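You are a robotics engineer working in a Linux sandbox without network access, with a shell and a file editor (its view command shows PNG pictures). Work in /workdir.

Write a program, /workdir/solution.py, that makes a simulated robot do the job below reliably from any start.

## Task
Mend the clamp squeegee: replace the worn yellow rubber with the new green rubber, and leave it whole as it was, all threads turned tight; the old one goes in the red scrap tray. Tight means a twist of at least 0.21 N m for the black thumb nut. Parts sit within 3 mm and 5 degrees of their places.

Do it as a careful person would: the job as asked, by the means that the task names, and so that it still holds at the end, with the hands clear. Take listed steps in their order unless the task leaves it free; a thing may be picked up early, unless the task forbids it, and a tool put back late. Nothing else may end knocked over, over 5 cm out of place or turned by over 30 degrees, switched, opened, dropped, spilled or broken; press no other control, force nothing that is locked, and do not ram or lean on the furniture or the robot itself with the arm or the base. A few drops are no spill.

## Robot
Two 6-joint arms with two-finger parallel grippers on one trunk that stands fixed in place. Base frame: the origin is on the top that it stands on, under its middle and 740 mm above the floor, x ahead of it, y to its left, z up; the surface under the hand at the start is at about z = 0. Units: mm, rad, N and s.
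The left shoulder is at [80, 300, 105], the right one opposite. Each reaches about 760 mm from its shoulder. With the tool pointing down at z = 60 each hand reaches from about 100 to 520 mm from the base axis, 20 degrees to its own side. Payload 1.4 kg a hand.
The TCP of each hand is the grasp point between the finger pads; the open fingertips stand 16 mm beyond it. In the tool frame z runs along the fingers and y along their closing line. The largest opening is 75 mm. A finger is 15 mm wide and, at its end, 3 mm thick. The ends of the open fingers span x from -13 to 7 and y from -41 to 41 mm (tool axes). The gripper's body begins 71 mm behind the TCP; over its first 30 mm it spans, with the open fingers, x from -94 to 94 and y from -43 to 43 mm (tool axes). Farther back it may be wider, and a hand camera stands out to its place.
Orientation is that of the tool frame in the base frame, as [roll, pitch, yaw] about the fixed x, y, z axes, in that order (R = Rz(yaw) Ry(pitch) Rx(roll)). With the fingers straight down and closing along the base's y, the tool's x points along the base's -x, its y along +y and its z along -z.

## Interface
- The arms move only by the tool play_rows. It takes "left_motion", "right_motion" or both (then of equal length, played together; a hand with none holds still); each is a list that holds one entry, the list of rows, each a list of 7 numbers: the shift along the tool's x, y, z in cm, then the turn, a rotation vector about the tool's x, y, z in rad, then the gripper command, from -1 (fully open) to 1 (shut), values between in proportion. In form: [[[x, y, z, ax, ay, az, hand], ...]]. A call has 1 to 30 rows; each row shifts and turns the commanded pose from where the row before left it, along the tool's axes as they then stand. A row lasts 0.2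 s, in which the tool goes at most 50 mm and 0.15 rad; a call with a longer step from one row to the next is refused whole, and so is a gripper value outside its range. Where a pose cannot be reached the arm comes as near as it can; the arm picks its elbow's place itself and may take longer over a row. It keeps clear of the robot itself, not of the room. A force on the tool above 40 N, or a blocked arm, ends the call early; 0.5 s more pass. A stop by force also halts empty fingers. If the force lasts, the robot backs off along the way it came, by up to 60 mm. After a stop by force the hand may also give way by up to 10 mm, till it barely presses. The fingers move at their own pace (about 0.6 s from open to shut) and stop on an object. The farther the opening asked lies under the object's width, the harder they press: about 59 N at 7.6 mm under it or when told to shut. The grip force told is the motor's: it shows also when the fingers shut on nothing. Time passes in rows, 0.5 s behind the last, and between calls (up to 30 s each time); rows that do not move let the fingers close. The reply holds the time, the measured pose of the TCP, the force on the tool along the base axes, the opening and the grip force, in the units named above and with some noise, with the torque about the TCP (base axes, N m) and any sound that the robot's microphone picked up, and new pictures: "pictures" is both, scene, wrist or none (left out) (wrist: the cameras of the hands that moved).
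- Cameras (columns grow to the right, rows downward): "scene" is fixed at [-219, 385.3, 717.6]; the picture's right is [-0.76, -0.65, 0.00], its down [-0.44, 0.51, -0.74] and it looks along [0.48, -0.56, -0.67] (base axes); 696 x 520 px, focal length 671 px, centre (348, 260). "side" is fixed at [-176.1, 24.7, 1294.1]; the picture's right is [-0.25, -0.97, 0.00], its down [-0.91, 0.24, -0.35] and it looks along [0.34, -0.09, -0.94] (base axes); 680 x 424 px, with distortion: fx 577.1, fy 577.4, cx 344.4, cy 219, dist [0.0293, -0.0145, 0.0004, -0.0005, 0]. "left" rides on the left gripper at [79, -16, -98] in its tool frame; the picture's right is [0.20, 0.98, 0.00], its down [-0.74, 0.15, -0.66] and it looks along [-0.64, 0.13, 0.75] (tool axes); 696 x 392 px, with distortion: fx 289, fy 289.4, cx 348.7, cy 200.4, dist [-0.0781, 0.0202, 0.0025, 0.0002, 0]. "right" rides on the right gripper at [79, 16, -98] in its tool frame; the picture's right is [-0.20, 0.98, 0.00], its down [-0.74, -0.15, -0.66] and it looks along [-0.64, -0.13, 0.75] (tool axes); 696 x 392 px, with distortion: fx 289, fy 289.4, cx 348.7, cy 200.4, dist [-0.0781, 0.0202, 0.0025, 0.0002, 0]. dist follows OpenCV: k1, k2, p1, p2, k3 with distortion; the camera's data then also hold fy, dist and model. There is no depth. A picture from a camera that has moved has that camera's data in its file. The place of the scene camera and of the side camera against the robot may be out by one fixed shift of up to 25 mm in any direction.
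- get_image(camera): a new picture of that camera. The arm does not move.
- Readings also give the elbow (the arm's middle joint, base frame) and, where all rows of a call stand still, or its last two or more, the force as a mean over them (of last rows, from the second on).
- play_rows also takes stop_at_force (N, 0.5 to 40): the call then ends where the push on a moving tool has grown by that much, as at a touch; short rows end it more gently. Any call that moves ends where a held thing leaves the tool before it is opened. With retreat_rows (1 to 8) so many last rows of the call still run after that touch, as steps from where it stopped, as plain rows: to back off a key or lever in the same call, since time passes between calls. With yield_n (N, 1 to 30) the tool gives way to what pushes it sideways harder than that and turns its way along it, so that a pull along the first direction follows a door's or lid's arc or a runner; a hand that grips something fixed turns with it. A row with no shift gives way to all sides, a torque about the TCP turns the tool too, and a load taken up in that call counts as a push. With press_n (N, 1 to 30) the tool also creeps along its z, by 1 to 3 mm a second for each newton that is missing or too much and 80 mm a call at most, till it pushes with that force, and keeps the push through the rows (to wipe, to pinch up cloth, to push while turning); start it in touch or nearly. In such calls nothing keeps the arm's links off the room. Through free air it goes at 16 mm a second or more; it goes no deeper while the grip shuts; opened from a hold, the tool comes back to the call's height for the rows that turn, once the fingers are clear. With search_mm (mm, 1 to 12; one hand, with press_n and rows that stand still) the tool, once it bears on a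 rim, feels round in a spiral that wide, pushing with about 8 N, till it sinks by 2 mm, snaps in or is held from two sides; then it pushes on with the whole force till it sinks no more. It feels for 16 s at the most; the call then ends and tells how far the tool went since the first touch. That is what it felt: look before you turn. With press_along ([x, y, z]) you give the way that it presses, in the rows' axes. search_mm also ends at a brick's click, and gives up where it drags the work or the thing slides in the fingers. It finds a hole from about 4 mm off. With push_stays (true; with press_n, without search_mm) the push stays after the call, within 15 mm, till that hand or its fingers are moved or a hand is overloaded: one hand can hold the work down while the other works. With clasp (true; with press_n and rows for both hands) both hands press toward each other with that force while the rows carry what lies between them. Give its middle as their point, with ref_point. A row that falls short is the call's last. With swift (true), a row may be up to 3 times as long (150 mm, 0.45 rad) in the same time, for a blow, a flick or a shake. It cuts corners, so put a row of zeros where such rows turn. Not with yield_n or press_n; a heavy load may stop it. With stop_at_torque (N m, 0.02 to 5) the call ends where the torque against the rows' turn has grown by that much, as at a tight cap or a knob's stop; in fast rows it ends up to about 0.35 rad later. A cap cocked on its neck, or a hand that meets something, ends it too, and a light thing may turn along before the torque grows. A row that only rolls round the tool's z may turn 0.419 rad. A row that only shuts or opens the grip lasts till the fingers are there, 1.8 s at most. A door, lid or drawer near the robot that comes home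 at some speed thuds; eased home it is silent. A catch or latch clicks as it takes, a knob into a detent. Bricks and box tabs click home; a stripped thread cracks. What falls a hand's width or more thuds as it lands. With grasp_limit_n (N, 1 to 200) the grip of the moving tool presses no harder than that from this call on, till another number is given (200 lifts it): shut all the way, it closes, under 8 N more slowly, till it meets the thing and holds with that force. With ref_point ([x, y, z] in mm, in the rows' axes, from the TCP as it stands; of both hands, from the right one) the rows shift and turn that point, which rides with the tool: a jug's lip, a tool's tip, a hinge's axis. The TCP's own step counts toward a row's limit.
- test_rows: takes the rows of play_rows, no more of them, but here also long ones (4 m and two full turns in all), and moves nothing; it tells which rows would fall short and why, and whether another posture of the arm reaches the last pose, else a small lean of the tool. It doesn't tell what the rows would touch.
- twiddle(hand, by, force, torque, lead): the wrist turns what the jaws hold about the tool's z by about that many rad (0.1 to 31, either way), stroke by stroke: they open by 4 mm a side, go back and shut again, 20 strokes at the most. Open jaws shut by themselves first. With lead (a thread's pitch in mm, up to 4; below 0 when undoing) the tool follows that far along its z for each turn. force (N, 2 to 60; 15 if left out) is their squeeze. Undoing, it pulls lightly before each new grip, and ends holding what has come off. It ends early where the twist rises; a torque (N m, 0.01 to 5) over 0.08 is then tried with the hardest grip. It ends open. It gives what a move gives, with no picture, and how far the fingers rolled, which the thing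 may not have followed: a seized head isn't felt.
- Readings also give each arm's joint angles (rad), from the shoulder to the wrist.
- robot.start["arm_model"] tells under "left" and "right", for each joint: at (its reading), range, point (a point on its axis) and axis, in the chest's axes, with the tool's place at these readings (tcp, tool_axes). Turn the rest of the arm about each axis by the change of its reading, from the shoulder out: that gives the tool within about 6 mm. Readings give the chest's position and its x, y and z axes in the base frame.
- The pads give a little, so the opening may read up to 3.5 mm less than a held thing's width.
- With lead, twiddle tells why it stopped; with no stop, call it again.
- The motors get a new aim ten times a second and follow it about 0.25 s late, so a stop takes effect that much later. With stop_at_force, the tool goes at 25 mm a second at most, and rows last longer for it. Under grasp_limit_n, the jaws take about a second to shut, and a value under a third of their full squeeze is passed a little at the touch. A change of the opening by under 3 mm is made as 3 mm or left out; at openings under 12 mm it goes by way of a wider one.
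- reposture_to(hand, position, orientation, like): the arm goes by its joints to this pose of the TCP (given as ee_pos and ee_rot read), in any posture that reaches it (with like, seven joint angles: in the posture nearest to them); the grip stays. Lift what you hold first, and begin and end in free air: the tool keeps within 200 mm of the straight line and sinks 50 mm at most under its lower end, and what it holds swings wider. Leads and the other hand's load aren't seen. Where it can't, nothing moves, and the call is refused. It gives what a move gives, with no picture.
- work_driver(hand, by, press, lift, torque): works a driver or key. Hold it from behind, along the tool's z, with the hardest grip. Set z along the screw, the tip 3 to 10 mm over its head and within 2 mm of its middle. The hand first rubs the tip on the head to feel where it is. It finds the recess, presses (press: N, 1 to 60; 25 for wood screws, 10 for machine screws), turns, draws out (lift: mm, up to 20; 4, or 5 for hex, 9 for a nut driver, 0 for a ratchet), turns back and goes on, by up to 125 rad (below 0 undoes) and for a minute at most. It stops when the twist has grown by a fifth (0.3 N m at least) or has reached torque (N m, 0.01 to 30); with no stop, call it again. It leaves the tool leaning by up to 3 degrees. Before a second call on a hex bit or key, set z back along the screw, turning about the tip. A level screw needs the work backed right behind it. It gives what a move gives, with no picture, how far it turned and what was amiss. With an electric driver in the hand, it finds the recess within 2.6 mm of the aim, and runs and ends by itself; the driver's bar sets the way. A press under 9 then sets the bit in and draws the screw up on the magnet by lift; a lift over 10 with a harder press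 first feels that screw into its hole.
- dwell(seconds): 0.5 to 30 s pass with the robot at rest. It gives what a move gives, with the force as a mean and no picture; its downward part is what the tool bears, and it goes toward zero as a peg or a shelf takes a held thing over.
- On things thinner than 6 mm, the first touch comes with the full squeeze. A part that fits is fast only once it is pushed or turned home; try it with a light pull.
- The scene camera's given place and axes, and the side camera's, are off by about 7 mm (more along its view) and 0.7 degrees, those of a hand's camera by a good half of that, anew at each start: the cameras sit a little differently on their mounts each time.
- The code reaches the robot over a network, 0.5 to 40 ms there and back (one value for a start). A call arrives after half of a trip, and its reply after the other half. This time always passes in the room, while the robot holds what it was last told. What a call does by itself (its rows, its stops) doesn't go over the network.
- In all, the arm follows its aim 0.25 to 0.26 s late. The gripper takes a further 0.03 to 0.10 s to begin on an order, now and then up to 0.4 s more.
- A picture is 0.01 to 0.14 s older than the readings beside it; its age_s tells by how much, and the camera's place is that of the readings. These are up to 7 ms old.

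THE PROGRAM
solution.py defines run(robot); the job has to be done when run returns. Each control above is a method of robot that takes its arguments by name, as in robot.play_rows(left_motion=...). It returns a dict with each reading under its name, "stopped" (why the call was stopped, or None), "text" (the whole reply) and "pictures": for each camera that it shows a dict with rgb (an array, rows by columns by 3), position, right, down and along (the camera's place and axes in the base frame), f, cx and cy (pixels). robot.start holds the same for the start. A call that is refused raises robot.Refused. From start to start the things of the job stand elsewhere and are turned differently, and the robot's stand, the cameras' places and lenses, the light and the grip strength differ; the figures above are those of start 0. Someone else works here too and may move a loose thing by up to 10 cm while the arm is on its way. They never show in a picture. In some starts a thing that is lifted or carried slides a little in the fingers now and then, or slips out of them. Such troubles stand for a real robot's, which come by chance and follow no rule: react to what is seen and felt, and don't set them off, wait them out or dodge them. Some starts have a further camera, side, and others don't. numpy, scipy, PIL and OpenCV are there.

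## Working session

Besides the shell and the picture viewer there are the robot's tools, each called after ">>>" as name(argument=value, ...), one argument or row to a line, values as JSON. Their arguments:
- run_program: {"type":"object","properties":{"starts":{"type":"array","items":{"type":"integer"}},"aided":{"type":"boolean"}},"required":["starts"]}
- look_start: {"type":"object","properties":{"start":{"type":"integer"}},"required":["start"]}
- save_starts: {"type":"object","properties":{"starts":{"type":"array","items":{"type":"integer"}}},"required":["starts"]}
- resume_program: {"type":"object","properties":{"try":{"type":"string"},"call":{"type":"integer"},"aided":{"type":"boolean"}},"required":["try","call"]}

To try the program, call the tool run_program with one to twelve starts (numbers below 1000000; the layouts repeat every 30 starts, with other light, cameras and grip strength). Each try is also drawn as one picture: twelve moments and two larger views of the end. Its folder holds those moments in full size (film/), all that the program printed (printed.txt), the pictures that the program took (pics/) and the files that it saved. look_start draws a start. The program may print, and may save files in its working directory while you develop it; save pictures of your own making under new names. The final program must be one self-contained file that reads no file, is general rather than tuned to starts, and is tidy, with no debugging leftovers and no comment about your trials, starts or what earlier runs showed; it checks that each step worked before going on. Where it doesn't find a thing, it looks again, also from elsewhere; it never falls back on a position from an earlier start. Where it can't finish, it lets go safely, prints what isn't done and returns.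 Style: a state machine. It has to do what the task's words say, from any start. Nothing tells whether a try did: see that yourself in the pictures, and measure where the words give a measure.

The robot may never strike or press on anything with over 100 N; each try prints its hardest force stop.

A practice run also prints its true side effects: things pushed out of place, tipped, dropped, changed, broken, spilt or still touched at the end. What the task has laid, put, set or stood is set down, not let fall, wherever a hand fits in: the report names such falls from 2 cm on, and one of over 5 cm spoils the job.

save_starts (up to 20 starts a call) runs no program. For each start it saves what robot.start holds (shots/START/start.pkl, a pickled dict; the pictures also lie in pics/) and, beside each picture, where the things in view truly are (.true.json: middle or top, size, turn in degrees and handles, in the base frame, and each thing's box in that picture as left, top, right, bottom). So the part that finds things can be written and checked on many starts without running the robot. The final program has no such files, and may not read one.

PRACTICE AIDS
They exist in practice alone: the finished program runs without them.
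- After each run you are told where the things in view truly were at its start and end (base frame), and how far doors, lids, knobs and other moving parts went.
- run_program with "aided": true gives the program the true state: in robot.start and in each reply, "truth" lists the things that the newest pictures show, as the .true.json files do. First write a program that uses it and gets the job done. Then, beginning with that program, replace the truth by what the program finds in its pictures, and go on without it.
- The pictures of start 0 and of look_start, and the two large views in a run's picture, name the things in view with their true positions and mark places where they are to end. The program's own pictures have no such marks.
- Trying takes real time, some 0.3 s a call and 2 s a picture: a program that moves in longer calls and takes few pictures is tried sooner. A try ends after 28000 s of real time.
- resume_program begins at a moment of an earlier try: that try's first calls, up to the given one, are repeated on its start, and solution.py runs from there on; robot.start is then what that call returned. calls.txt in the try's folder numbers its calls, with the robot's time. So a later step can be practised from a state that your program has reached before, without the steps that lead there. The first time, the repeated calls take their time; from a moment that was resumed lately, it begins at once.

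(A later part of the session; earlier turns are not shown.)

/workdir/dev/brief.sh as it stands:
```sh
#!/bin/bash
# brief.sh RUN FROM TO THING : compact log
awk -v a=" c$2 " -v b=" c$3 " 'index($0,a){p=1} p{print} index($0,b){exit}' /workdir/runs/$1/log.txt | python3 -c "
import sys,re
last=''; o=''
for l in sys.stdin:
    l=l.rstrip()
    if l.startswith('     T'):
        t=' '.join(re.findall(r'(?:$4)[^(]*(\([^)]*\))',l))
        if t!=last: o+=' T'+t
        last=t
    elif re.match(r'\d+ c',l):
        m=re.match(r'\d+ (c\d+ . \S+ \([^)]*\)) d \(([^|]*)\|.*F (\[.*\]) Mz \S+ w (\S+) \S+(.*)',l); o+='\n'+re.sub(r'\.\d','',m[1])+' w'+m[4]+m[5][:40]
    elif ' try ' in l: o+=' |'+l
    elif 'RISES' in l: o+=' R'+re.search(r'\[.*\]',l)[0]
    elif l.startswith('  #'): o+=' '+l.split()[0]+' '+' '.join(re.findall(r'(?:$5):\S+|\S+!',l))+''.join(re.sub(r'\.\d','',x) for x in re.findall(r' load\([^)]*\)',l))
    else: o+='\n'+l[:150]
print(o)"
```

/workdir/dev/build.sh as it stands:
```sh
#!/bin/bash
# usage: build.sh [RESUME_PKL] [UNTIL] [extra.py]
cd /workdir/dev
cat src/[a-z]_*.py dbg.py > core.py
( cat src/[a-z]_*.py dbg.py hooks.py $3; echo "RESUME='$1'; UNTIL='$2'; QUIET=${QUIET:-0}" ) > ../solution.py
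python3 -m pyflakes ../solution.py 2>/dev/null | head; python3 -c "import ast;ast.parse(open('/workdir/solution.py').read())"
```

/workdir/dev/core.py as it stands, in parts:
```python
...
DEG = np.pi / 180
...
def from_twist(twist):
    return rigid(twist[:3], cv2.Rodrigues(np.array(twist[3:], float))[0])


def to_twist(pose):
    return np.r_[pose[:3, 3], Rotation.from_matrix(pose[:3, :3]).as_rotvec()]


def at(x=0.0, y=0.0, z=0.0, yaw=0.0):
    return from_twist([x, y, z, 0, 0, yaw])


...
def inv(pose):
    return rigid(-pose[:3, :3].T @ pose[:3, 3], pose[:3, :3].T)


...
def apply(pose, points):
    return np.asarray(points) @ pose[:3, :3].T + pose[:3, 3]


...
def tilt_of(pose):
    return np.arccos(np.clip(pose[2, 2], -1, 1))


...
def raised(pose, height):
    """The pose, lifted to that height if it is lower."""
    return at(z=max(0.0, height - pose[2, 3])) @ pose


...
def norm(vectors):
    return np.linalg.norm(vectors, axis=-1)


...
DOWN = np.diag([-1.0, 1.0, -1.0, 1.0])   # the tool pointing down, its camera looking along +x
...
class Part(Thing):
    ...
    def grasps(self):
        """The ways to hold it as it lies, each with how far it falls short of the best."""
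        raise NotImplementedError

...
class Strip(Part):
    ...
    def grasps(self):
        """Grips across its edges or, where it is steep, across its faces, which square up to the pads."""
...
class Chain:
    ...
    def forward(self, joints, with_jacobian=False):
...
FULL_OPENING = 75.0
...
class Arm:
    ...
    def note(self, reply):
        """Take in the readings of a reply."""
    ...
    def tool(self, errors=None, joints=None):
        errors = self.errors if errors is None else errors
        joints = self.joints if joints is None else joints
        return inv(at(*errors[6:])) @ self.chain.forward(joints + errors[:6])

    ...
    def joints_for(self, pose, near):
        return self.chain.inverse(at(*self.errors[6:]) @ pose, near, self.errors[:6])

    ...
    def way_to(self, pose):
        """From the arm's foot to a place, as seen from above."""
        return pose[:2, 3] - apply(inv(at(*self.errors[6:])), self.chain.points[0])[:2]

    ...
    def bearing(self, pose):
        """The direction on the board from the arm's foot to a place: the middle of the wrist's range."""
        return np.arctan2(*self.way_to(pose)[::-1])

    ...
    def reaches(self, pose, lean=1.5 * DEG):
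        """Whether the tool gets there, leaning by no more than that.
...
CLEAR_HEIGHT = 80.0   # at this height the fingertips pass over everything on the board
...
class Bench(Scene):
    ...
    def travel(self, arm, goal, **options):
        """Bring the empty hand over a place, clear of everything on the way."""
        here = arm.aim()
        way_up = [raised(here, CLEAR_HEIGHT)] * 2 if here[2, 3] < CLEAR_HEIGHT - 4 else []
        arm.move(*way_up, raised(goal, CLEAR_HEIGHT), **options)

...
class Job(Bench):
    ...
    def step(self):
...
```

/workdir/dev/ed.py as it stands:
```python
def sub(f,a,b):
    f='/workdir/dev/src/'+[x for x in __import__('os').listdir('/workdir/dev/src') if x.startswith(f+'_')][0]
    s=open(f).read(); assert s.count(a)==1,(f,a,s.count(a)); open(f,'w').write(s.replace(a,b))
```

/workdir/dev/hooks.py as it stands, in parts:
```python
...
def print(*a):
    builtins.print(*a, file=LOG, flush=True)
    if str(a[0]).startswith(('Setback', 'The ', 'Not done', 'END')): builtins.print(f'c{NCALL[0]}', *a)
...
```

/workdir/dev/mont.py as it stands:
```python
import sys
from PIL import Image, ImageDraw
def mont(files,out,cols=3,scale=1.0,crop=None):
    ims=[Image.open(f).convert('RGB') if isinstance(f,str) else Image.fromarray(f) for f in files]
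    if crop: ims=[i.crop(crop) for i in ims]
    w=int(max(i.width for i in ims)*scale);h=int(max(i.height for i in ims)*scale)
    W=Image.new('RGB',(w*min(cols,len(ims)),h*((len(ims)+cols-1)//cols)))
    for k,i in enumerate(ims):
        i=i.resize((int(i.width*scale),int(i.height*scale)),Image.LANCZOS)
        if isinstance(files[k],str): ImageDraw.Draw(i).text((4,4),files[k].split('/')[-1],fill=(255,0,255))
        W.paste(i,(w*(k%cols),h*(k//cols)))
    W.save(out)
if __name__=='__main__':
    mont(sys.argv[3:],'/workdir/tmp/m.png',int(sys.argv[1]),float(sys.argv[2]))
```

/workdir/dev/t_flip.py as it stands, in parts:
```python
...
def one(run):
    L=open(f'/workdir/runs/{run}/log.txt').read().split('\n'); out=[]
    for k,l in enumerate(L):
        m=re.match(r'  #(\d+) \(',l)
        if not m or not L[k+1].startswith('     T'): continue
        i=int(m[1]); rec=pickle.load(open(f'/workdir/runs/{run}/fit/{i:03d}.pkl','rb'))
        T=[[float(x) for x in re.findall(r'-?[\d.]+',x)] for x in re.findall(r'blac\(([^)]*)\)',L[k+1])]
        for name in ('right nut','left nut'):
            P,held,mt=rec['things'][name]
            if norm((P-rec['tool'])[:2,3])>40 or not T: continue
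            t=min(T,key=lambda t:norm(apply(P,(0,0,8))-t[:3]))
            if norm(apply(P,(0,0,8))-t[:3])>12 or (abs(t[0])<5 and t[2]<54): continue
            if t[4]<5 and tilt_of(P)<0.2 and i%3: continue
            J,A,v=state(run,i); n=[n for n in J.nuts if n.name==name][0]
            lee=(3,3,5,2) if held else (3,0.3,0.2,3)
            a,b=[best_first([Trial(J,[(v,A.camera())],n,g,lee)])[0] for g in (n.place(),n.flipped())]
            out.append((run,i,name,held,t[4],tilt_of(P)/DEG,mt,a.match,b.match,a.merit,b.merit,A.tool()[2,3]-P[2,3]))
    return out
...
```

```bash
cd /workdir/dev && ./brief.sh 030_start122 236 256 clam bar | cut -c1-260; grep "TEXT.*short" /workdir/runs/030_start122/log.txt | cut -c70-260
```

```text
c236 r thread_strip/carry (-38 -90 72 | 0 -0 53) w41.5
c237 r thread_strip/carry (-38 -90 72 | 0 -0 53) w3.0
The DROP bar 12 21 (-38.4 -90.4 72.3 | 0.6 -0.2 53.8) ['clam(-44 -86 35 y-39 t46)']
Setback (put the clamp bar back): the right arm the held thing left the tool
===== RECOVER call 237
c238 r empty_hand/open_and_rise (-38 -90 72 | 0 -0 53) w40.0
c239 r empty_hand/open_and_rise (-40 -90 79 | 0 0 54) w40.0
===== FIT_BAR call 239
c240 r find/travel (-35 -87 124 | -0 -0 15) w75.0 #101 bar:0.08! T(-44 -86 35 y-39 t46) |  try lead bar:0.93 [0.93] m6.64 (-38.8 -88.8 30.8 | 7.3 -45.4 -41.1)
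c241 r find/travel (-39 -87 125 | 0 -0 55) w75.0 #102 bar:0.10 |  try lead bar:0.96 [0.92 1.  ] m6.66 (-38.5 -88.7 30.1 | 7.4 -45.2 -41.1) |  #103 try bar:0.96 [0.92 1.  ] m6.66 (-38.5 -88.7 30.1 | 7.4 -45.2 -41.1)
   TEXT ["right hand out of reach, approached as far as the arm can: row 6 (row 6: the arm would meet the robot's body; short by 6.0 mm and 0.052 rad)
c242 r pick/travel (-58 -80 92 | -30 -6 50) w43.0 STOP fell short of its aim
Setback (put the clamp bar back): the right arm fell short of its aim
===== RECOVER call 242
   TEXT ["right hand out of reach, approached as far as the arm can: row 3 (row 3: the arm would meet the robot's body; short by 4.0 mm and 0.017 rad)
c243 r empty_hand/open_and_rise (-57 -79 91 | -31 -6 50) w43.0 STOP fell short of its aim
Setback (empty the hands): the right arm fell short of its aim
===== RECOVER call 243
   TEXT ["right hand out of reach, approached as far as the arm can: row 3 (row 3: the arm would meet the robot's body; short by 4.0 mm and 0.017 rad)
c244 r empty_hand/open_and_rise (-57 -80 91 | -31 -5 50) w43.0 STOP fell short of its aim
Setback (empty the hands): the right arm fell short of its aim
===== RECOVER call 244
c245 r empty_hand/open_and_rise (-57 -79 89 | -32 -5 50) w43.0
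===== FIT_BAR call 245
   TEXT ["right hand out of reach, approached as far as the arm can: row 1 (row 1: the arm would meet the robot's body; short by 4.0 mm and 0.035 rad)
c246 r pick/travel (-55 -74 88 | -34 -5 50) w43.0 STOP fell short of its aim
Setback (put the clamp bar back): the right arm fell short of its aim
===== RECOVER call 246
   TEXT ["right hand out of reach, approached as far as the arm can: row 3 (row 3: the arm would meet the robot's body; short by 4.0 mm and 0.017 rad)
c247 r empty_hand/open_and_rise (-56 -73 88 | -34 -5 50) w43.0 STOP fell short of its aim
Setback (empty the hands): the right arm fell short of its aim
===== RECOVER call 247
c248 r empty_hand/open_and_rise (-55 -72 88 | -34 -5 50) w43.0
===== FIT_BAR call 248
   TEXT ["right hand out of reach, approached as far as the arm can: row 1 (row 1: the arm would meet the robot's body; short by 15.0 mm and 0.052 rad
c249 r pick/travel (-56 -73 88 | -34 -5 50) w43.0 STOP fell short of its aim
Setback (put the clamp bar back): the right arm fell short of its aim
===== RECOVER call 249
   TEXT ["right hand out of reach, approached as far as the arm can: row 3 (row 3: the arm would meet the robot's body; short by 3.0 mm and 0.017 rad)
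c250 r empty_hand/open_and_rise (-56 -72 88 | -35 -5 50) w43.0 STOP fell short of its aim
Setback (empty the hands): the right arm fell short of its aim
===== RECOVER call 250
c251 r empty_hand/open_and_rise (-55 -72 88 | -35 -5 50) w43.0
===== FIT_BAR call 251
   TEXT ["right hand out of reach, approached as far as the arm can: row 1 (row 1: the arm would meet the robot's body; short by 23.0 mm and 0.035 rad
c252 r pick/travel (-55 -71 89 | -35 -5 50) w43.0 STOP fell short of its aim
Setback (put the clamp bar back): the right arm fell short of its aim
===== GIVE_UP call 252
   TEXT ["right hand out of reach, approached as far as the arm can: row 3 (row 3: the arm would meet the robot's body; short by 3.0 mm and 0.017 rad)
c253 r empty_hand/open_and_rise (-55 -70 89 | -36 -6 49) w43.0 STOP fell short of its aim
Setback (let go and report): the right arm fell short of its aim
   TEXT ["right hand out of reach, approached as far as the arm can: row 3 (row 3: the arm would meet the robot's body; short by 4.0 mm and 0.017 rad)
c254 r give_up/open_and_rise (-55 -70 88 | -36 -5 50) w43.0 STOP fell short of its aim
Setback (let go and report): the right arm fell short of its aim
c255 r withdraw/travel (105 -114 118 | -0 2 7) w43.0
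c256 l give_up/open_and_rise (47 483 113 | -1 1 8) w64.5
row 6 (row 6: the arm would meet the robot's body; short by 6.0 mm and 0.052 rad)"]
row 3 (row 3: the arm would meet the robot's body; short by 4.0 mm and 0.017 rad)"]
row 3 (row 3: the arm would meet the robot's body; short by 4.0 mm and 0.017 rad)"]
row 1 (row 1: the arm would meet the robot's body; short by 4.0 mm and 0.035 rad)"]
row 3 (row 3: the arm would meet the robot's body; short by 4.0 mm and 0.017 rad)"]
row 1 (row 1: the arm would meet the robot's body; short by 15.0 mm and 0.052 rad)"]
row 3 (row 3: the arm would meet the robot's body; short by 3.0 mm and 0.017 rad)"]
row 1 (row 1: the arm would meet the robot's body; short by 23.0 mm and 0.035 rad)"]
row 3 (row 3: the arm would meet the robot's body; short by 3.0 mm and 0.017 rad)"]
row 3 (row 3: the arm would meet the robot's body; short by 4.0 mm and 0.017 rad)"]
```

```bash
cd /workdir/dev && ./brief.sh 030_start101 306 358 'blac' 'n0|n1' | cut -c1-220 | grep -v "align (" | head -60
```

```text
c306 r thread_strip/carry (-44 -36 62 | 0 -0 89) w27.5 #161 n0:1.00 load(-44 -36 44 | -0 0 -0) T(-70 15 17 y-50 t0) (-80 -52 23 y-93 t90) #162 n0:1.00 load(-44 -36 44 | -0 0 -0)
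c307 r thread_strip/carry (-28 -26 71 | 0 0 89) w27.5
c308 r thread_strip/carry (-22 -21 75 | -0 -0 90) w41.5
c309 r thread_strip/carry (-21 -21 75 | -0 -0 90) w3.0
The DROP bar 4 9 (-21.9 -21.7 75.7 | -0.3 -0.0 90.1) ['clam(-69 -21 15 y-2 t180)']
Setback (put the clamp bar back): the right arm the held thing left the tool
===== RECOVER call 309
   TEXT ['heard: thud']
c310 r empty_hand/open_and_rise (-22 -21 75 | -0 -0 90) w40.0  heard=thud
   TEXT ['heard: thud']
c311 r empty_hand/open_and_rise (-21 -18 78 | 0 0 90) w40.0  heard=thud
===== FIT_BAR call 311
c312 r find/travel (-23 -19 124 | 0 0 31) w75.0 #163 bar:0.05! n0:0.00 n1:0.00! T(-97 16 17 y-48 t0) (-948 1102 -726 y20 t90) |  try lead bar:1.00 [1.] m7.99 (-69.2 -23.3 14.1 | -1.6 2.6 -2.7)
c313 r find/travel (-70 -22 124 | 0 -0 75) w75.0 #164 bar:0.04! n0:0.04! n1:0.00! T(-97 16 17 y-48 t0) (-965 1149 -726 y200 t90) |  try lead bar:1.00 [1. 1.] m8.41 (-68.0 -21.9 10.8 | -1.0 -0.8 -2.5) |  #165 try bar:1.00
c314 r find/travel (-78 -60 125 | -0 -0 29) w75.0 #166 n0:0.00 n1:0.00! |  try lead n0:1.00 [1.] m5.42 (-96.0 15.6 8.8 | -0.1 0.0 0.2)
c315 r find/travel (-95 14 125 | -0 0 83) w75.0 #167 n0:0.00 n1:0.00! |  try lead n0:0.99 [1.   0.99] m5.11 (-96.2 15.5 9.0 | -0.3 0.1 2.5) |  #168 try n0:0.99 [1.   0.99] m5.11 (-96.2 15.5 9.0 | -0.3 0.1 2.5)
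c316 r find/travel (-69 16 125 | -0 0 40) w75.0 #169 n0:1.00 n1:0.00! |  try lead n1:0.69 [0.69] m1.15 (-45.0 -54.5 45.2 | 1.7 124.3 -177.1)
c317 r find/travel (-45 -52 124 | -0 -0 67) w75.0 #170 n0:1.00 n1:0.00! |  try lead n1:0.42 [0.46 0.38] m0.54 (-94.0 0.4 24.0 | 0.0 89.9 96.1)
c318 r find/travel (-43 -54 124 | 0 0 -12) w75.0 #171 n1:0.00! |  try lead n1:0.50 [0.58 0.33 0.6 ] m0.68 (-65.9 -89.2 12.2 | -0.7 39.0 122.6)
c319 r find/travel (-44 0 124 | -0 0 28) w75.0 #172 n0:1.00 n1:0.00! |  try lead n1:0.55 [0.52 0.51 0.61] m0.68 (-64.3 -91.2 7.3 | -0.2 39.6 122.3)
c320 r find/travel (-109 59 135 | 0 0 57) w75.0 #173 n0:1.00 n1:0.00! |  try lead n1:0.47 [0.52 0.54 0.34] m0.38 (-40.9 -52.7 37.8 | -1.1 123.4 177.2)
c321 r find/travel (-123 -61 139 | 0 0 91) w75.0 #174 n0:1.00 n1:0.00! |  try lead n1:0.58 [0.46 0.61 0.67] m0.74 (-40.3 -31.4 34.9 | -1.4 128.1 177.5)
c322 r find/travel (-40 -32 126 | 0 -0 70) w75.0 #175 n0:1.00 n1:0.00! |  try lead n1:0.73 [0.8  0.73 0.67] m1.43 (-94.9 1.5 16.6 | -16.0 50.8 79.8) |  #176 try n1:0.73 [0.8  0.73 0.67] m1.43 (-94.9 1.5 16.6 | -16.0 50.8
c323 r pick/travel (-69 -39 78 | -1 0 87) w43.0 #177 
c327 r fetch/pick (-69 -42 27 | -1 0 87) w27.5 #181  load(-68 -21 9 | -0 -1 -2)
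c328 r carry/lift (-69 -42 61 | -1 0 87) w27.5 #182  load(-68 -21 42 | -0 0 -2)
c329 r park/carry (-41 -164 50 | -0 0 -0) w27.5 #183  load(-20 -163 33 | 0 0 -90)
c330 r park/set_down (-40 -164 33 | -0 0 -0) w27.5
c331 r park/set_down (-40 -164 27 | -0 0 -0) w27.5 #184  load(-19 -164 9 | -0 0 -90)
c332 r set_down/release (-40 -164 26 | -0 0 -0) w43.5
c333 r release/travel (-40 -164 80 | 0 -0 -0) w43.5 #185 
c334 r pick/travel (-24 -164 81 | 0 -0 -0) w43.5 #186 
c337 r pick_to_fit/pick (-24 -164 27 | -0 0 -0) w27.5 #189  load(-19 -164 9 | 0 -0 -90)
c338 r carry/lift (-25 -164 31 | -0 0 -0) w27.5 #190  load(-19 -164 13 | -0 -0 -90)
c339 r thread_strip/carry (-45 -40 50 | 0 0 90) w27.5 #191 n1:0.05 load(-45 -37 32 | -0 0 -0) #192 n1:0.04 load(-45 -37 32 | -0 0 -0)
c340 r thread_strip/carry (0 -3 72 | -0 -0 89) w27.5 #193 n0:1.00 n1:0.38 load(-1 1 54 | 0 0 -0)
c346 r fit_strip/thread_strip (0 -5 57 | -0 0 90) w27.5 #199 n0:1.00 n1:0.30 load(0 0 40 | 0 0 0)
c347 r fit_strip (0 -5 44 | -0 0 90) w27.5 #200 n0:0.80 n1:0.01 load(-0 -0 26 | 0 -0 0)
c348 r fit_strip/release (0 -4 43 | -0 -0 90) w43.5
c349 r release/travel (0 -5 86 | -0 -0 90) w43.5 #201 n0:1.00 n1:0.43
===== START_RIGHT_NUT call 349
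c350 r pick/travel (-98 13 77 | -0 0 50) w43.5 #202 n0:1.00 n1:0.22
c353 r pick_to_fit/pick (-98 11 28 | -0 -0 50) w26.5 #205 n0:1.00 n1:0.21 load(-96 14 9 | -1 0 0) T(-97 15 17 y-49 t0) (-965 1149 -726 y200 t90)
c354 r carry/lift (-96 13 64 | -0 -0 50) w26.5 #206 n0:1.00 n1:0.00! load(-93 16 45 | -0 0 0) T(-95 17 53 y-49 t0) (-965 1149 -726 y200 t90)
c355 r start_nut/carry (-90 6 64 | 0 -0 47) w26.5
c356 r start_nut/carry (-83 -0 65 | 0 -0 45) w40.5
c357 r start_nut/carry (-83 -0 65 | 0 -0 45) w3.0
The DROP n0 2 13 (-83.0 -0.5 65.3 | 0.2 -0.2 45.2) ['blac(-88 11 17 y-51 t0)', 'blac(-965 1149 -726 y200 t90)']
Setback (start the right nut): the right arm the held thing left the tool
===== RECOVER call 357
c358 r empty_hand/open_and_rise (-83 -0 65 | 0 -0 45) w40.0
```

```bash
cd /workdir/dev && cat > x4.py <<'EOF'
def main(job):
    job.step(); arm = job.right; rng = np.random.default_rng(0); out = []
    for k in range(420):
        d, a = rng.uniform(110, 260), rng.uniform(-0.9, 1.0)
        foot = -arm.way_to(at())
        pose = at(*(foot + d * np.array([np.cos(a), np.sin(a)])), rng.choice([28, 45, 80, 125]), a + rng.uniform(-1.8, 1.8))
        t = rng.choice([0, 0.3, 0.55, 0.8]); b = rng.uniform(0, 6.28)
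        pose = pose @ from_twist([0, 0, 0, t * np.cos(b), t * np.sin(b), 0]) @ DOWN
        q = arm.joints_for(pose, np.r_[arm.bearing(pose) + arm.errors[9], arm.rest[1:]])
        miss = to_twist(inv(pose) @ arm.tool(joints=q))
        if norm(miss[:3]) > 3 or norm(miss[3:]) > 1.5 * DEG: continue
        row = to_twist(inv(arm.chain.forward(arm.command)) @ arm.chain.forward(q)) * [.1, .1, .1, 1, 1, 1]
        r = job.robot.test_rows(right_motion=[[[*row.tolist(), -1]]])
        out.append((pose, foot, q, r['text'], arm.reaches(pose)))
        if len(out) == 1: builtins.print({k: str(v)[:200] for k, v in r.items()})
    pickle.dump(out, open('tests.pkl', 'wb'))
    builtins.print(len(out), job.robot.dwell(seconds=0.5)['time_s'], arm.reply['time_s'])
EOF
./build.sh "" "" x4.py
```

```text
(no output)
```

>>> run_program(
  starts=[122],
  aided=true,
)

```text
start 122: the program ran to its end; ended at 19 s after 361 calls; force stops 0; side effects: none; picture: runs/031_start122/film.png
truly, at the start (base frame, mm): new green rubber middle [310.0, 148.0, 22.0], turned -5.0 degrees; clamp bar middle [301.0, -178.0, 32.0], turned -95.0 degrees; black thumb nut middle [306.0, -118.0, 46.0], turned -95.0 degrees; black thumb nut middle [295.0, -238.0, 46.0], turned -95.0 degrees; worn yellow rubber middle [291.0, -177.0, 21.0], turned -95.0 degrees; red scrap tray top [256.0, -445.0, 13.0], turned -5.0 degrees; squeegee handle middle [338.0, -181.0, 28.0], turned -95.0 degrees; squeegee leaflet middle [558.0, -199.0, 133.0], turned -92.0 degrees; squeegee board middle [281.0, -176.0, 9.0], turned -95.0 degrees; red scrap tray middle [256.0, -445.0, 20.0], turned -5.0 degrees
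truly, at the end (base frame, mm): new green rubber middle [310.0, 148.0, 22.0], turned -5.0 degrees; clamp bar middle [301.0, -178.0, 32.0], turned -95.0 degrees; black thumb nut middle [306.0, -118.0, 46.0], turned -95.0 degrees; black thumb nut middle [295.0, -238.0, 46.0], turned -95.0 degrees; worn yellow rubber middle [291.0, -177.0, 21.0], turned -95.0 degrees; red scrap tray top [256.0, -445.0, 13.0], turned -5.0 degrees; squeegee board middle [281.0, -176.0, 9.0], turned -95.0 degrees; squeegee handle middle [338.0, -181.0, 28.0], turned -95.0 degrees; squeegee leaflet middle [558.0, -199.0, 133.0], turned -92.0 degrees; red scrap tray middle [256.0, -445.0, 20.0], turned -5.0 degrees
{'stopped': 'None', 'text': 'every row is in reach', 'every row is in reach': '', 'truth': "[{'name': 'new green rubber', 'centre': [310.0, 148.0, 22.0], 'size': [200.0, 50.0, 9.0], 'yaw': -5.0, 'tilt': 0, 'foot_top_z': [17.0, 26.0]}, {'name': 'clamp bar', 'centre': [301.0, -178.0, 32.0], 's", 'pictures': '{}'}
356 19.1 13.6
```

```bash
cd /workdir/dev && cat > t1.py <<'EOF'
from off import *
import re
from collections import Counter
R=pickle.load(open('/workdir/runs/031_start122/tests.pkl','rb'))
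for k,v in Counter((re.sub(r'-?[\d.]+','N',r[3])[:170],r[4]) for r in R).most_common(): print(v,k)
X=np.array([[norm(p[:2,3]-f),norm(apply(p,(0,0,-100))[:2]-f),norm(apply(p,(0,0,-180))[:2]-f),norm(apply(p,(95,16,-100))[:2]-f),p[2,3],tilt_of(p@DOWN),*q,'body' in t,ok] for p,f,q,t,ok in R])
b=X[:,-2]>0; ok=X[:,-1]>0
print(X[b&ok][:,:12])
for k in (0,1,2,3,7,8): print(k,np.percentile(X[b,k],[0,50,95,100]),np.percentile(X[~b,k],[0,5,25,50]))
EOF
python3 t1.py
```

```text
256 ('every row is in reach', True)
38 ('every row is in reach', False)
29 ("right hand would fall short: row N (row N: the arm would meet the robot's body; short by N mm and N rad; no clear posture reaches the last pose from here; it does with th", False)
17 ("right hand would fall short: row N (row N: the arm would meet the robot's body; short by N mm and N rad; no clear posture reaches the last pose from here; it does with th", True)
9 ("right hand would fall short: row N (row N: the arm would meet the robot's body; short by N mm and N rad; no clear posture reaches the last pose from here)", False)
6 ("right hand would fall short: row N (row N: the arm would meet the robot's body; short by N mm and N rad; another posture of the arm reaches the last pose)", True)
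1 ("right hand would fall short: row N (row N: the arm would meet the robot's body; short by N mm and N rad; another posture of the arm reaches the last pose)", False)
[[167.55  95.92  38.89  61.03 125.     0.8    1.15  -1.08   2.52   0.91   1.73  -0.45]
 [156.33  85.75  33.07  99.67  80.     0.8    0.39  -1.06   2.75   0.97   2.21  -0.63]
 [195.71 149.07 129.5  202.4   80.     0.8   -1.42  -0.87   2.66   0.92   0.85  -1.96]
 [167.27 118.47 101.43  56.59  80.     0.8    0.43  -0.48   2.58   0.96   2.34  -0.2 ]
 [185.55 134.19 110.81  49.75  80.     0.8   -0.17  -0.6    2.54   0.83   0.82  -0.34]
 [197.95 179.01 183.7  128.42  45.     0.8   -1.28  -0.19   2.41   0.95   0.75  -1.15]
 [172.09 121.28  81.96  44.63  80.     0.55   0.09  -0.79   2.53   0.86   1.42  -0.31]
 [214.36 169.73 150.02  83.08  45.     0.8   -0.07  -0.23   2.55   0.61   2.32  -0.11]
 [161.05 116.94  88.32  30.7   28.     0.55  -0.01  -0.63   2.69   0.72   1.98  -0.03]
 [167.43 101.96  60.81  39.88  80.     0.8   -0.51  -0.93   2.65   0.83   0.97  -0.11]
 [149.7  124.92 106.86  49.19  28.     0.3    0.94  -0.49   2.59   0.84   1.77  -0.3 ]
 [154.35 125.17 101.97  78.09  28.     0.3    0.39  -0.58   2.63   0.82   1.67  -0.57]
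 [160.15 109.44  91.93  25.57  28.     0.8   -0.97  -0.59   2.75   0.72   0.78  -0.38]
 [148.49 121.97 114.33  62.44  80.     0.55   0.28  -0.42   2.46   1.12   2.1   -0.33]
 [160.53 141.54 151.19  46.86  45.     0.8   -1.06  -0.16   2.47   1.01   0.76  -0.58]
 [146.59 108.8   89.72 105.47  80.     0.55  -1.71  -0.59   2.54   1.09   1.     0.51]
 [162.8   93.63  44.55 124.07  28.     0.8   -1.89  -0.93   2.96   0.7    0.84   0.75]
 [165.95 141.77 124.11  60.25  45.     0.3    0.95  -0.43   2.49   0.88   1.77  -0.3 ]
 [149.83  94.47  74.27 151.96  80.     0.8    0.63  -1.18   2.68   1.08   2.16   1.5 ]
 [157.99 113.73  85.12 127.19  45.     0.55  -1.72  -0.65   2.71   0.86   1.04   0.73]
 [143.42 134.42 153.23  42.07  28.     0.8   -0.02  -0.05   2.49   1.02   0.8   -0.65]
 [172.46 113.68  82.93  37.41  80.     0.8    0.34  -0.71   2.61   0.85   2.27   0.01]
 [144.15 144.15 144.15  58.89  45.     0.     0.33  -0.3    2.39   1.04   1.55  -0.35]]
0 [110.29 129.01 184.9  214.36] [110.03 121.95 158.71 193.9 ]
1 [ 39.02 110.53 152.36 179.01] [ 68.82 117.02 157.57 187.7 ]
2 [ 14.39  99.15 165.09 213.49] [ 17.2  103.48 152.05 194.08]
3 [  1.44  60.64 150.51 202.4 ] [ 21.14  72.48 117.97 157.63]
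7 [-1.3  -0.59 -0.11  0.25] [-1.15 -0.68 -0.36 -0.16]
8 [2.24 2.57 2.79 2.96] [1.6  1.85 2.05 2.2 ]
```

```bash
cd /workdir/dev && cat > e1.py <<'EOF'
from ed import sub
sub('d', '''        It has to stay clear of the arm's own foot, of the other arm and of the leaflet that leans behind the board.
''', '''        It has to stay clear of the robot's body, of the other arm and of the leaflet that leans behind the board.
''')
sub('d', '''        return bool(norm(miss[:3]) < 3 and norm(miss[3:]) < lean and sideways < 460)
''', '''        if norm(miss[:3]) > 3 or norm(miss[3:]) > lean or sideways > 460:
            return False
        step = to_twist(inv(self.chain.forward(self.command)) @ self.chain.forward(joints + ELBOW_ROOM))
        return "robot's body" not in self.robot.test_rows(**self.motion([step]))['text']
''')
sub('d', '''SHIVER = np.array([1, 1, -1, 1, 1, 1])
''', '''SHIVER, ELBOW_ROOM = np.array([1, 1, -1, 1, 1, 1]), np.array([0, 0, 0.02, 0, 0, 0])
FELL_SHORT = 'fell short of its aim'
''')
sub('d', '''    def play(self, commands, opening=None, rest=1, look=False, **options):''', '''    def motion(self, steps):
        grip = float(np.clip(1 - 2 * self.opening / FULL_OPENING, -1, 1))
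        return {f'{self.side}_motion': [[[*(step * [.1, .1, .1, 1, 1, 1]).tolist(), grip] for step in steps]]}

    def play(self, commands, opening=None, rest=1, look=False, **options):''')
sub('d', '''        self.opening = self.opening if opening is None else opening
        grip = float(np.clip(1 - 2 * self.opening / FULL_OPENING, -1, 1))
''', '''        self.opening = self.opening if opening is None else opening
''')
sub('d', '''        rows = [[*(step * [.1, .1, .1, 1, 1, 1]).tolist(), grip] for step in steps]
''', '')
sub('d', '''        for first in range(0, len(rows), 30):
            pictures = 'wrist' if look and first + 30 >= len(rows) else 'none'
            motion = {f'{self.side}_motion': [rows[first:first + 30]]}
            reply = self.note(self.robot.play_rows(**motion, pictures=pictures, **options))
''', '''        for first in range(0, len(steps), 30):
            pictures = 'wrist' if look and first + 30 >= len(steps) else 'none'
            reply = self.note(self.robot.play_rows(**self.motion(steps[first:first + 30]), pictures=pictures, **options))
''')
sub('d', '''                return reply['stopped'] or 'fell short of its aim'
''', '''                self.command = self.joints
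                return reply['stopped'] or FELL_SHORT
''')
sub('d', '''        if stopped:   # the robot's command now stands where the joints do
            self.command = self.plan = self.joints
            self.lag, self.unsure = np.zeros(6), 100.0
''', '''        if stopped == FELL_SHORT:   # back off, or the next move falls short as well
            way = [before, *commands]
            self.play([way[max(0, norm(way - self.joints).argmin() - 1)]])
        if stopped:
            self.plan, self.lag, self.unsure = self.command, np.zeros(6), 100.0
''')
sub('f', '''        within_reach = list(islice((grasp for grasp in grasps[np.argsort(costs)] if arm.reaches(part.pose @ grasp)), 4))
''', '''
        def is_within_reach(grasp):
            return arm.reaches(part.pose @ grasp) and arm.reaches(raised(part.pose @ grasp @ BACK, CLEAR_HEIGHT), 0.3)

        within_reach = islice(filter(is_within_reach, grasps[np.argsort(costs)]), 4)
''')
sub('f', '''        self.travel(arm, part.pose @ grasp @ at(z=-22), opening''', '''        self.travel(arm, part.pose @ grasp @ BACK, opening''')
sub('f', '''lambda: part.pose @ grasp @ at(z=-22), 2.5)''', '''lambda: part.pose @ grasp @ BACK, 2.5)''')
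sub('f', '''OUTLOOKS = {''', '''BACK = at(z=-22)      # from where the hand goes straight in to grip
OUTLOOKS = {''')
EOF
python3 e1.py && ./build.sh; sed -i "s/^_f={}/    def test_rows(s,**k): return dict(text='')\n_f={}/" off.py; ./brief.sh 030_start94 217 250 'new' 'new' | cut -c1-200; for r in 030_start99 030_start107; do grep -B3 "hemmed" /workdir/runs/$r/log.txt | grep -v "^  #" | cut -c1-330; done
```

```text
c217 l find/travel (-78 191 126 | 0 -0 -54) w75.0 #85 new:0.24 T(-84 199 14 y24 t0) |  try lead new:1.00 [1.] m5.05 (-75.0 202.6 9.4 | -0.0 0.5 24.6)
c218 l find/travel (-75 201 124 | -0 0 -12) w75.0 #86 new:0.29 |  try lead new:0.82 [0.83 0.81] m2.97 (-73.9 203.1 9.9 | -0.3 -12.8 24.6) |  #87 try new:0.82 [0.83 0.81] m2.97 (-73.9 203.1 9.9 | -0.3 
c219 l withdraw/travel (51 472 113 | 1 3 2) w75.0
c220 r pick/travel (-90 188 79 | -12 0 114) w64.2 #88 new:0.57
c221 r pick/align (-88 190 47 | -11 0 114) w64.2 #89 new:0.51
c222 r pick/align (-84 193 31 | -10 -0 114) w64.2 #90 new:0.55
c223 r pick/align (-84 193 31 | -10 -0 114) w64.2 #91 new:0.52 T(-83 199 14 y24 t0)
c224 r pick/align (-83 193 31 | -9 0 114) w64.2
Setback (put the new rubber on the studs): the new rubber is hemmed in
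===== RECOVER call 224
c225 r empty_hand/open_and_rise (-83 195 73 | -9 -0 114) w64.2
c226 r empty_hand/open_and_rise (-83 193 79 | -9 0 114) w64.2
===== FIT_NEW call 226
c227 r withdraw/travel (50 -127 116 | -1 2 3) w64.2
c228 l find/travel (-77 202 127 | 0 -0 -53) w75.0 #92 new:0.83
c229 l pick/travel (-86 191 79 | 9 -0 -65) w63.9 #93 new:0.83
c230 l pick/align (-86 191 46 | 9 0 -65) w63.9 #94 new:0.74
c231 l pick/align (-82 192 30 | 9 -0 -65) w63.9 #95 new:0.56
c232 l pick/align (-83 191 30 | 9 -0 -65) w63.9
Setback (put the new rubber on the studs): the new rubber is hemmed in
===== RECOVER call 232
c233 l empty_hand/open_and_rise (-82 192 74 | 9 -0 -65) w63.9
===== FIT_NEW call 233
c234 l find/travel (-72 203 125 | -0 0 -52) w75.0 #96 new:0.85
c235 l pick/travel (-80 176 80 | 8 -0 -65) w63.9 #97 new:0.82
c236 l pick/align (-80 178 46 | 8 0 -65) w63.9 #98 new:0.79
c237 l pick/align (-76 178 30 | 8 -0 -65) w63.9 #99 new:0.81
c238 l pick/align (-76 178 30 | 8 -0 -65) w63.9 #100 new:0.80
c239 l pick/align (-76 177 30 | 8 -0 -65) w63.9
Setback (put the new rubber on the studs): the new rubber is hemmed in
===== RECOVER call 239
c240 l empty_hand/open_and_rise (-76 178 73 | 8 0 -65) w63.9
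c241 l empty_hand/open_and_rise (-75 177 81 | 8 0 -65) w63.9
===== FIT_NEW call 241
c242 l find/travel (-73 202 124 | 0 0 -52) w75.0 #101 new:0.87
c243 l pick/travel (-92 204 80 | 8 -0 -65) w63.9 #102 new:0.78
c244 l pick/align (-91 204 46 | 8 -0 -65) w63.9 #103 new:0.62
c245 l pick/align (-89 206 29 | 7 -0 -65) w63.9 #104 new:0.59
c246 l pick/align (-90 205 29 | 7 -0 -65) w63.9 #105 new:0.60
c247 l pick/align (-89 205 29 | 7 -0 -65) w63.9 #106 new:0.58
c248 l pick/align (-89 205 29 | 7 -0 -65) w63.9 #107 new:0.59
c249 l pick/align (-89 205 29 | 7 -0 -65) w63.9 #108 new:0.60
c250 l fetch/pick (-90 204 29 | 7 -0 -65) w48.3
     T new (-11 -0 22 y0 t0) clam(0 1 32 y0 t0) blac(-70 14 17 y63 t0) blac(-70 -50 23 y263 t90) worn(-20 -272 18 y-90 t0) sque(36 0 28 y0 t0) red (-20 -270 20 y90 t0)
733 c256 r pick/align (-66.8 -41.3 39.4 | -0.8 30.7 82.8) d (1.3 -1.7 8.0 | -0.8 -1.4 -0.1) F [-0.3  1.   4.6] Mz 0.08 w 43.5 0.0  
Setback (start the right nut): the right nut is hemmed in
--
     T new (-11 -0 22 y0 t0) clam(0 1 32 y0 t0) blac(-70 14 17 y63 t0) blac(-70 -50 23 y263 t90) worn(-20 -272 18 y-90 t0) sque(36 0 28 y0 t0) red (-20 -270 20 y90 t0)
780 c267 r pick/align (-66.5 -40.9 39.6 | -1.1 30.9 83.1) d (1.4 -2.0 8.3 | -1.1 -1.2 -0.2) F [-1.3  0.1  3.5] Mz 0.14 w 42.6 0.0  
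Setback (start the right nut): the right nut is hemmed in
     T new (-17 326 22 y90 t0) clam(0 0 32 y0 t0) blac(-53 81 23 y265 t90) blac(-71 -47 17 y26 t0) worn(-10 -0 22 y0 t0) sque(37 -1 28 y0 t0) red (-22 -270 20 y90 t0)
304 c141 r pick/align (-54.9 69.1 39.7 | -0.4 -20.1 82.6) d (0.3 -0.1 9.6 | -0.6 0.0 -0.5) F [-0.8 -1.6  5.7] Mz -0.06 w 33.9 0.1  
Setback (take off the left nut): the left nut is hemmed in
--
     T new (-10 -0 22 y0 t0) clam(1 0 32 y0 t0) blac(-94 111 17 y251 t0) blac(-60 -50 23 y264 t90) worn(-22 -270 18 y269 t0) sque(38 0 28 y0 t0) red (-22 -270 20 y90 t0)
884 c308 r pick/align (-58.4 -40.6 39.5 | -0.9 30.4 83.3) d (2.0 -0.2 10.0 | -1.1 -1.7 0.1) F [-0.9  1.   6.4] Mz 0.18 w 33.9 0.1  
Setback (start the right nut): the right nut is hemmed in
```

```bash
cd /workdir/dev && grep -E "^  #(8[4-9]|9[236]) " /workdir/runs/030_start94/log.txt | cut -c1-200; R=/workdir/runs/030_start94/fit; Q=/workdir/runs/030_start107/fit; grep -B4 "c308 r" /workdir/runs/030_start107/log.txt | grep -v '^     T' | cut -c1-200; python3 mont.py 2 0.8 $R/085.jpg $R/087.jpg $R/092.jpg $R/093.jpg
```

```text
  #84 (-14.9 325.2 38.7 | 0.0 0.3 0.1) B:0.97 new:0.94 s0 load(-20.9 335.2 22.8 | 0.5 -0.5 89.9) in(-20.1 -10.9 0.5 | 0.2 -0.4 179.9) H(0.1 0.0 -0.0 | 0.0 -0.0 0.1)
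  #85 (-78.5 193.0 126.1 | 0.4 0.3 -54.5) B:0.92 H:0.96 new:0.24 s19 
  #86 (-75.4 201.9 123.9 | -0.1 0.1 -12.7) B:1.00 H:0.87 new:0.29 bar:0.90 n0:1.00 n1:1.00 s14 
  #87 try new:0.82 [0.83 0.81] m2.97 (-73.9 203.1 9.9 | -0.3 -12.8 24.6)
  #88 (-89.0 184.8 80.3 | -13.3 1.9 114.8) B:0.99 new:0.57 s20 
  #89 (-89.1 190.8 46.6 | -11.9 0.5 115.0) B:0.99 new:0.51 s5 
  #92 (-76.6 201.9 127.3 | 0.1 -0.2 -52.9) B:0.86 H:0.94 new:0.83 s3 
  #93 (-85.3 193.1 78.1 | 8.8 0.3 -65.4) B:1.00 H:0.86 new:0.83 s5 
  #96 (-73.2 202.2 126.2 | -0.0 -0.0 -52.8) B:0.84 H:0.86 new:0.85 s4 
880 c307 r pick/align (-58.6 -36.4 51.5 | 0.3 32.4 83.1) d (-0.9 0.4 0.3 | 0.2 0.3 0.3) F [-0.4 -0.2  1.1] Mz -0.01 w 33.9 0.1  
  #155 (-58.8 -36.2 51.1 | 0.4 32.5 83.2) B:1.00 H:0.91 new:0.91 bar:0.97 n0:0.94 s3 
884 c308 r pick/align (-58.4 -40.6 39.5 | -0.9 30.4 83.3) d (2.0 -0.2 10.0 | -1.1 -1.7 0.1) F [-0.9  1.   6.4] Mz 0.18 w 33.9 0.1  
```

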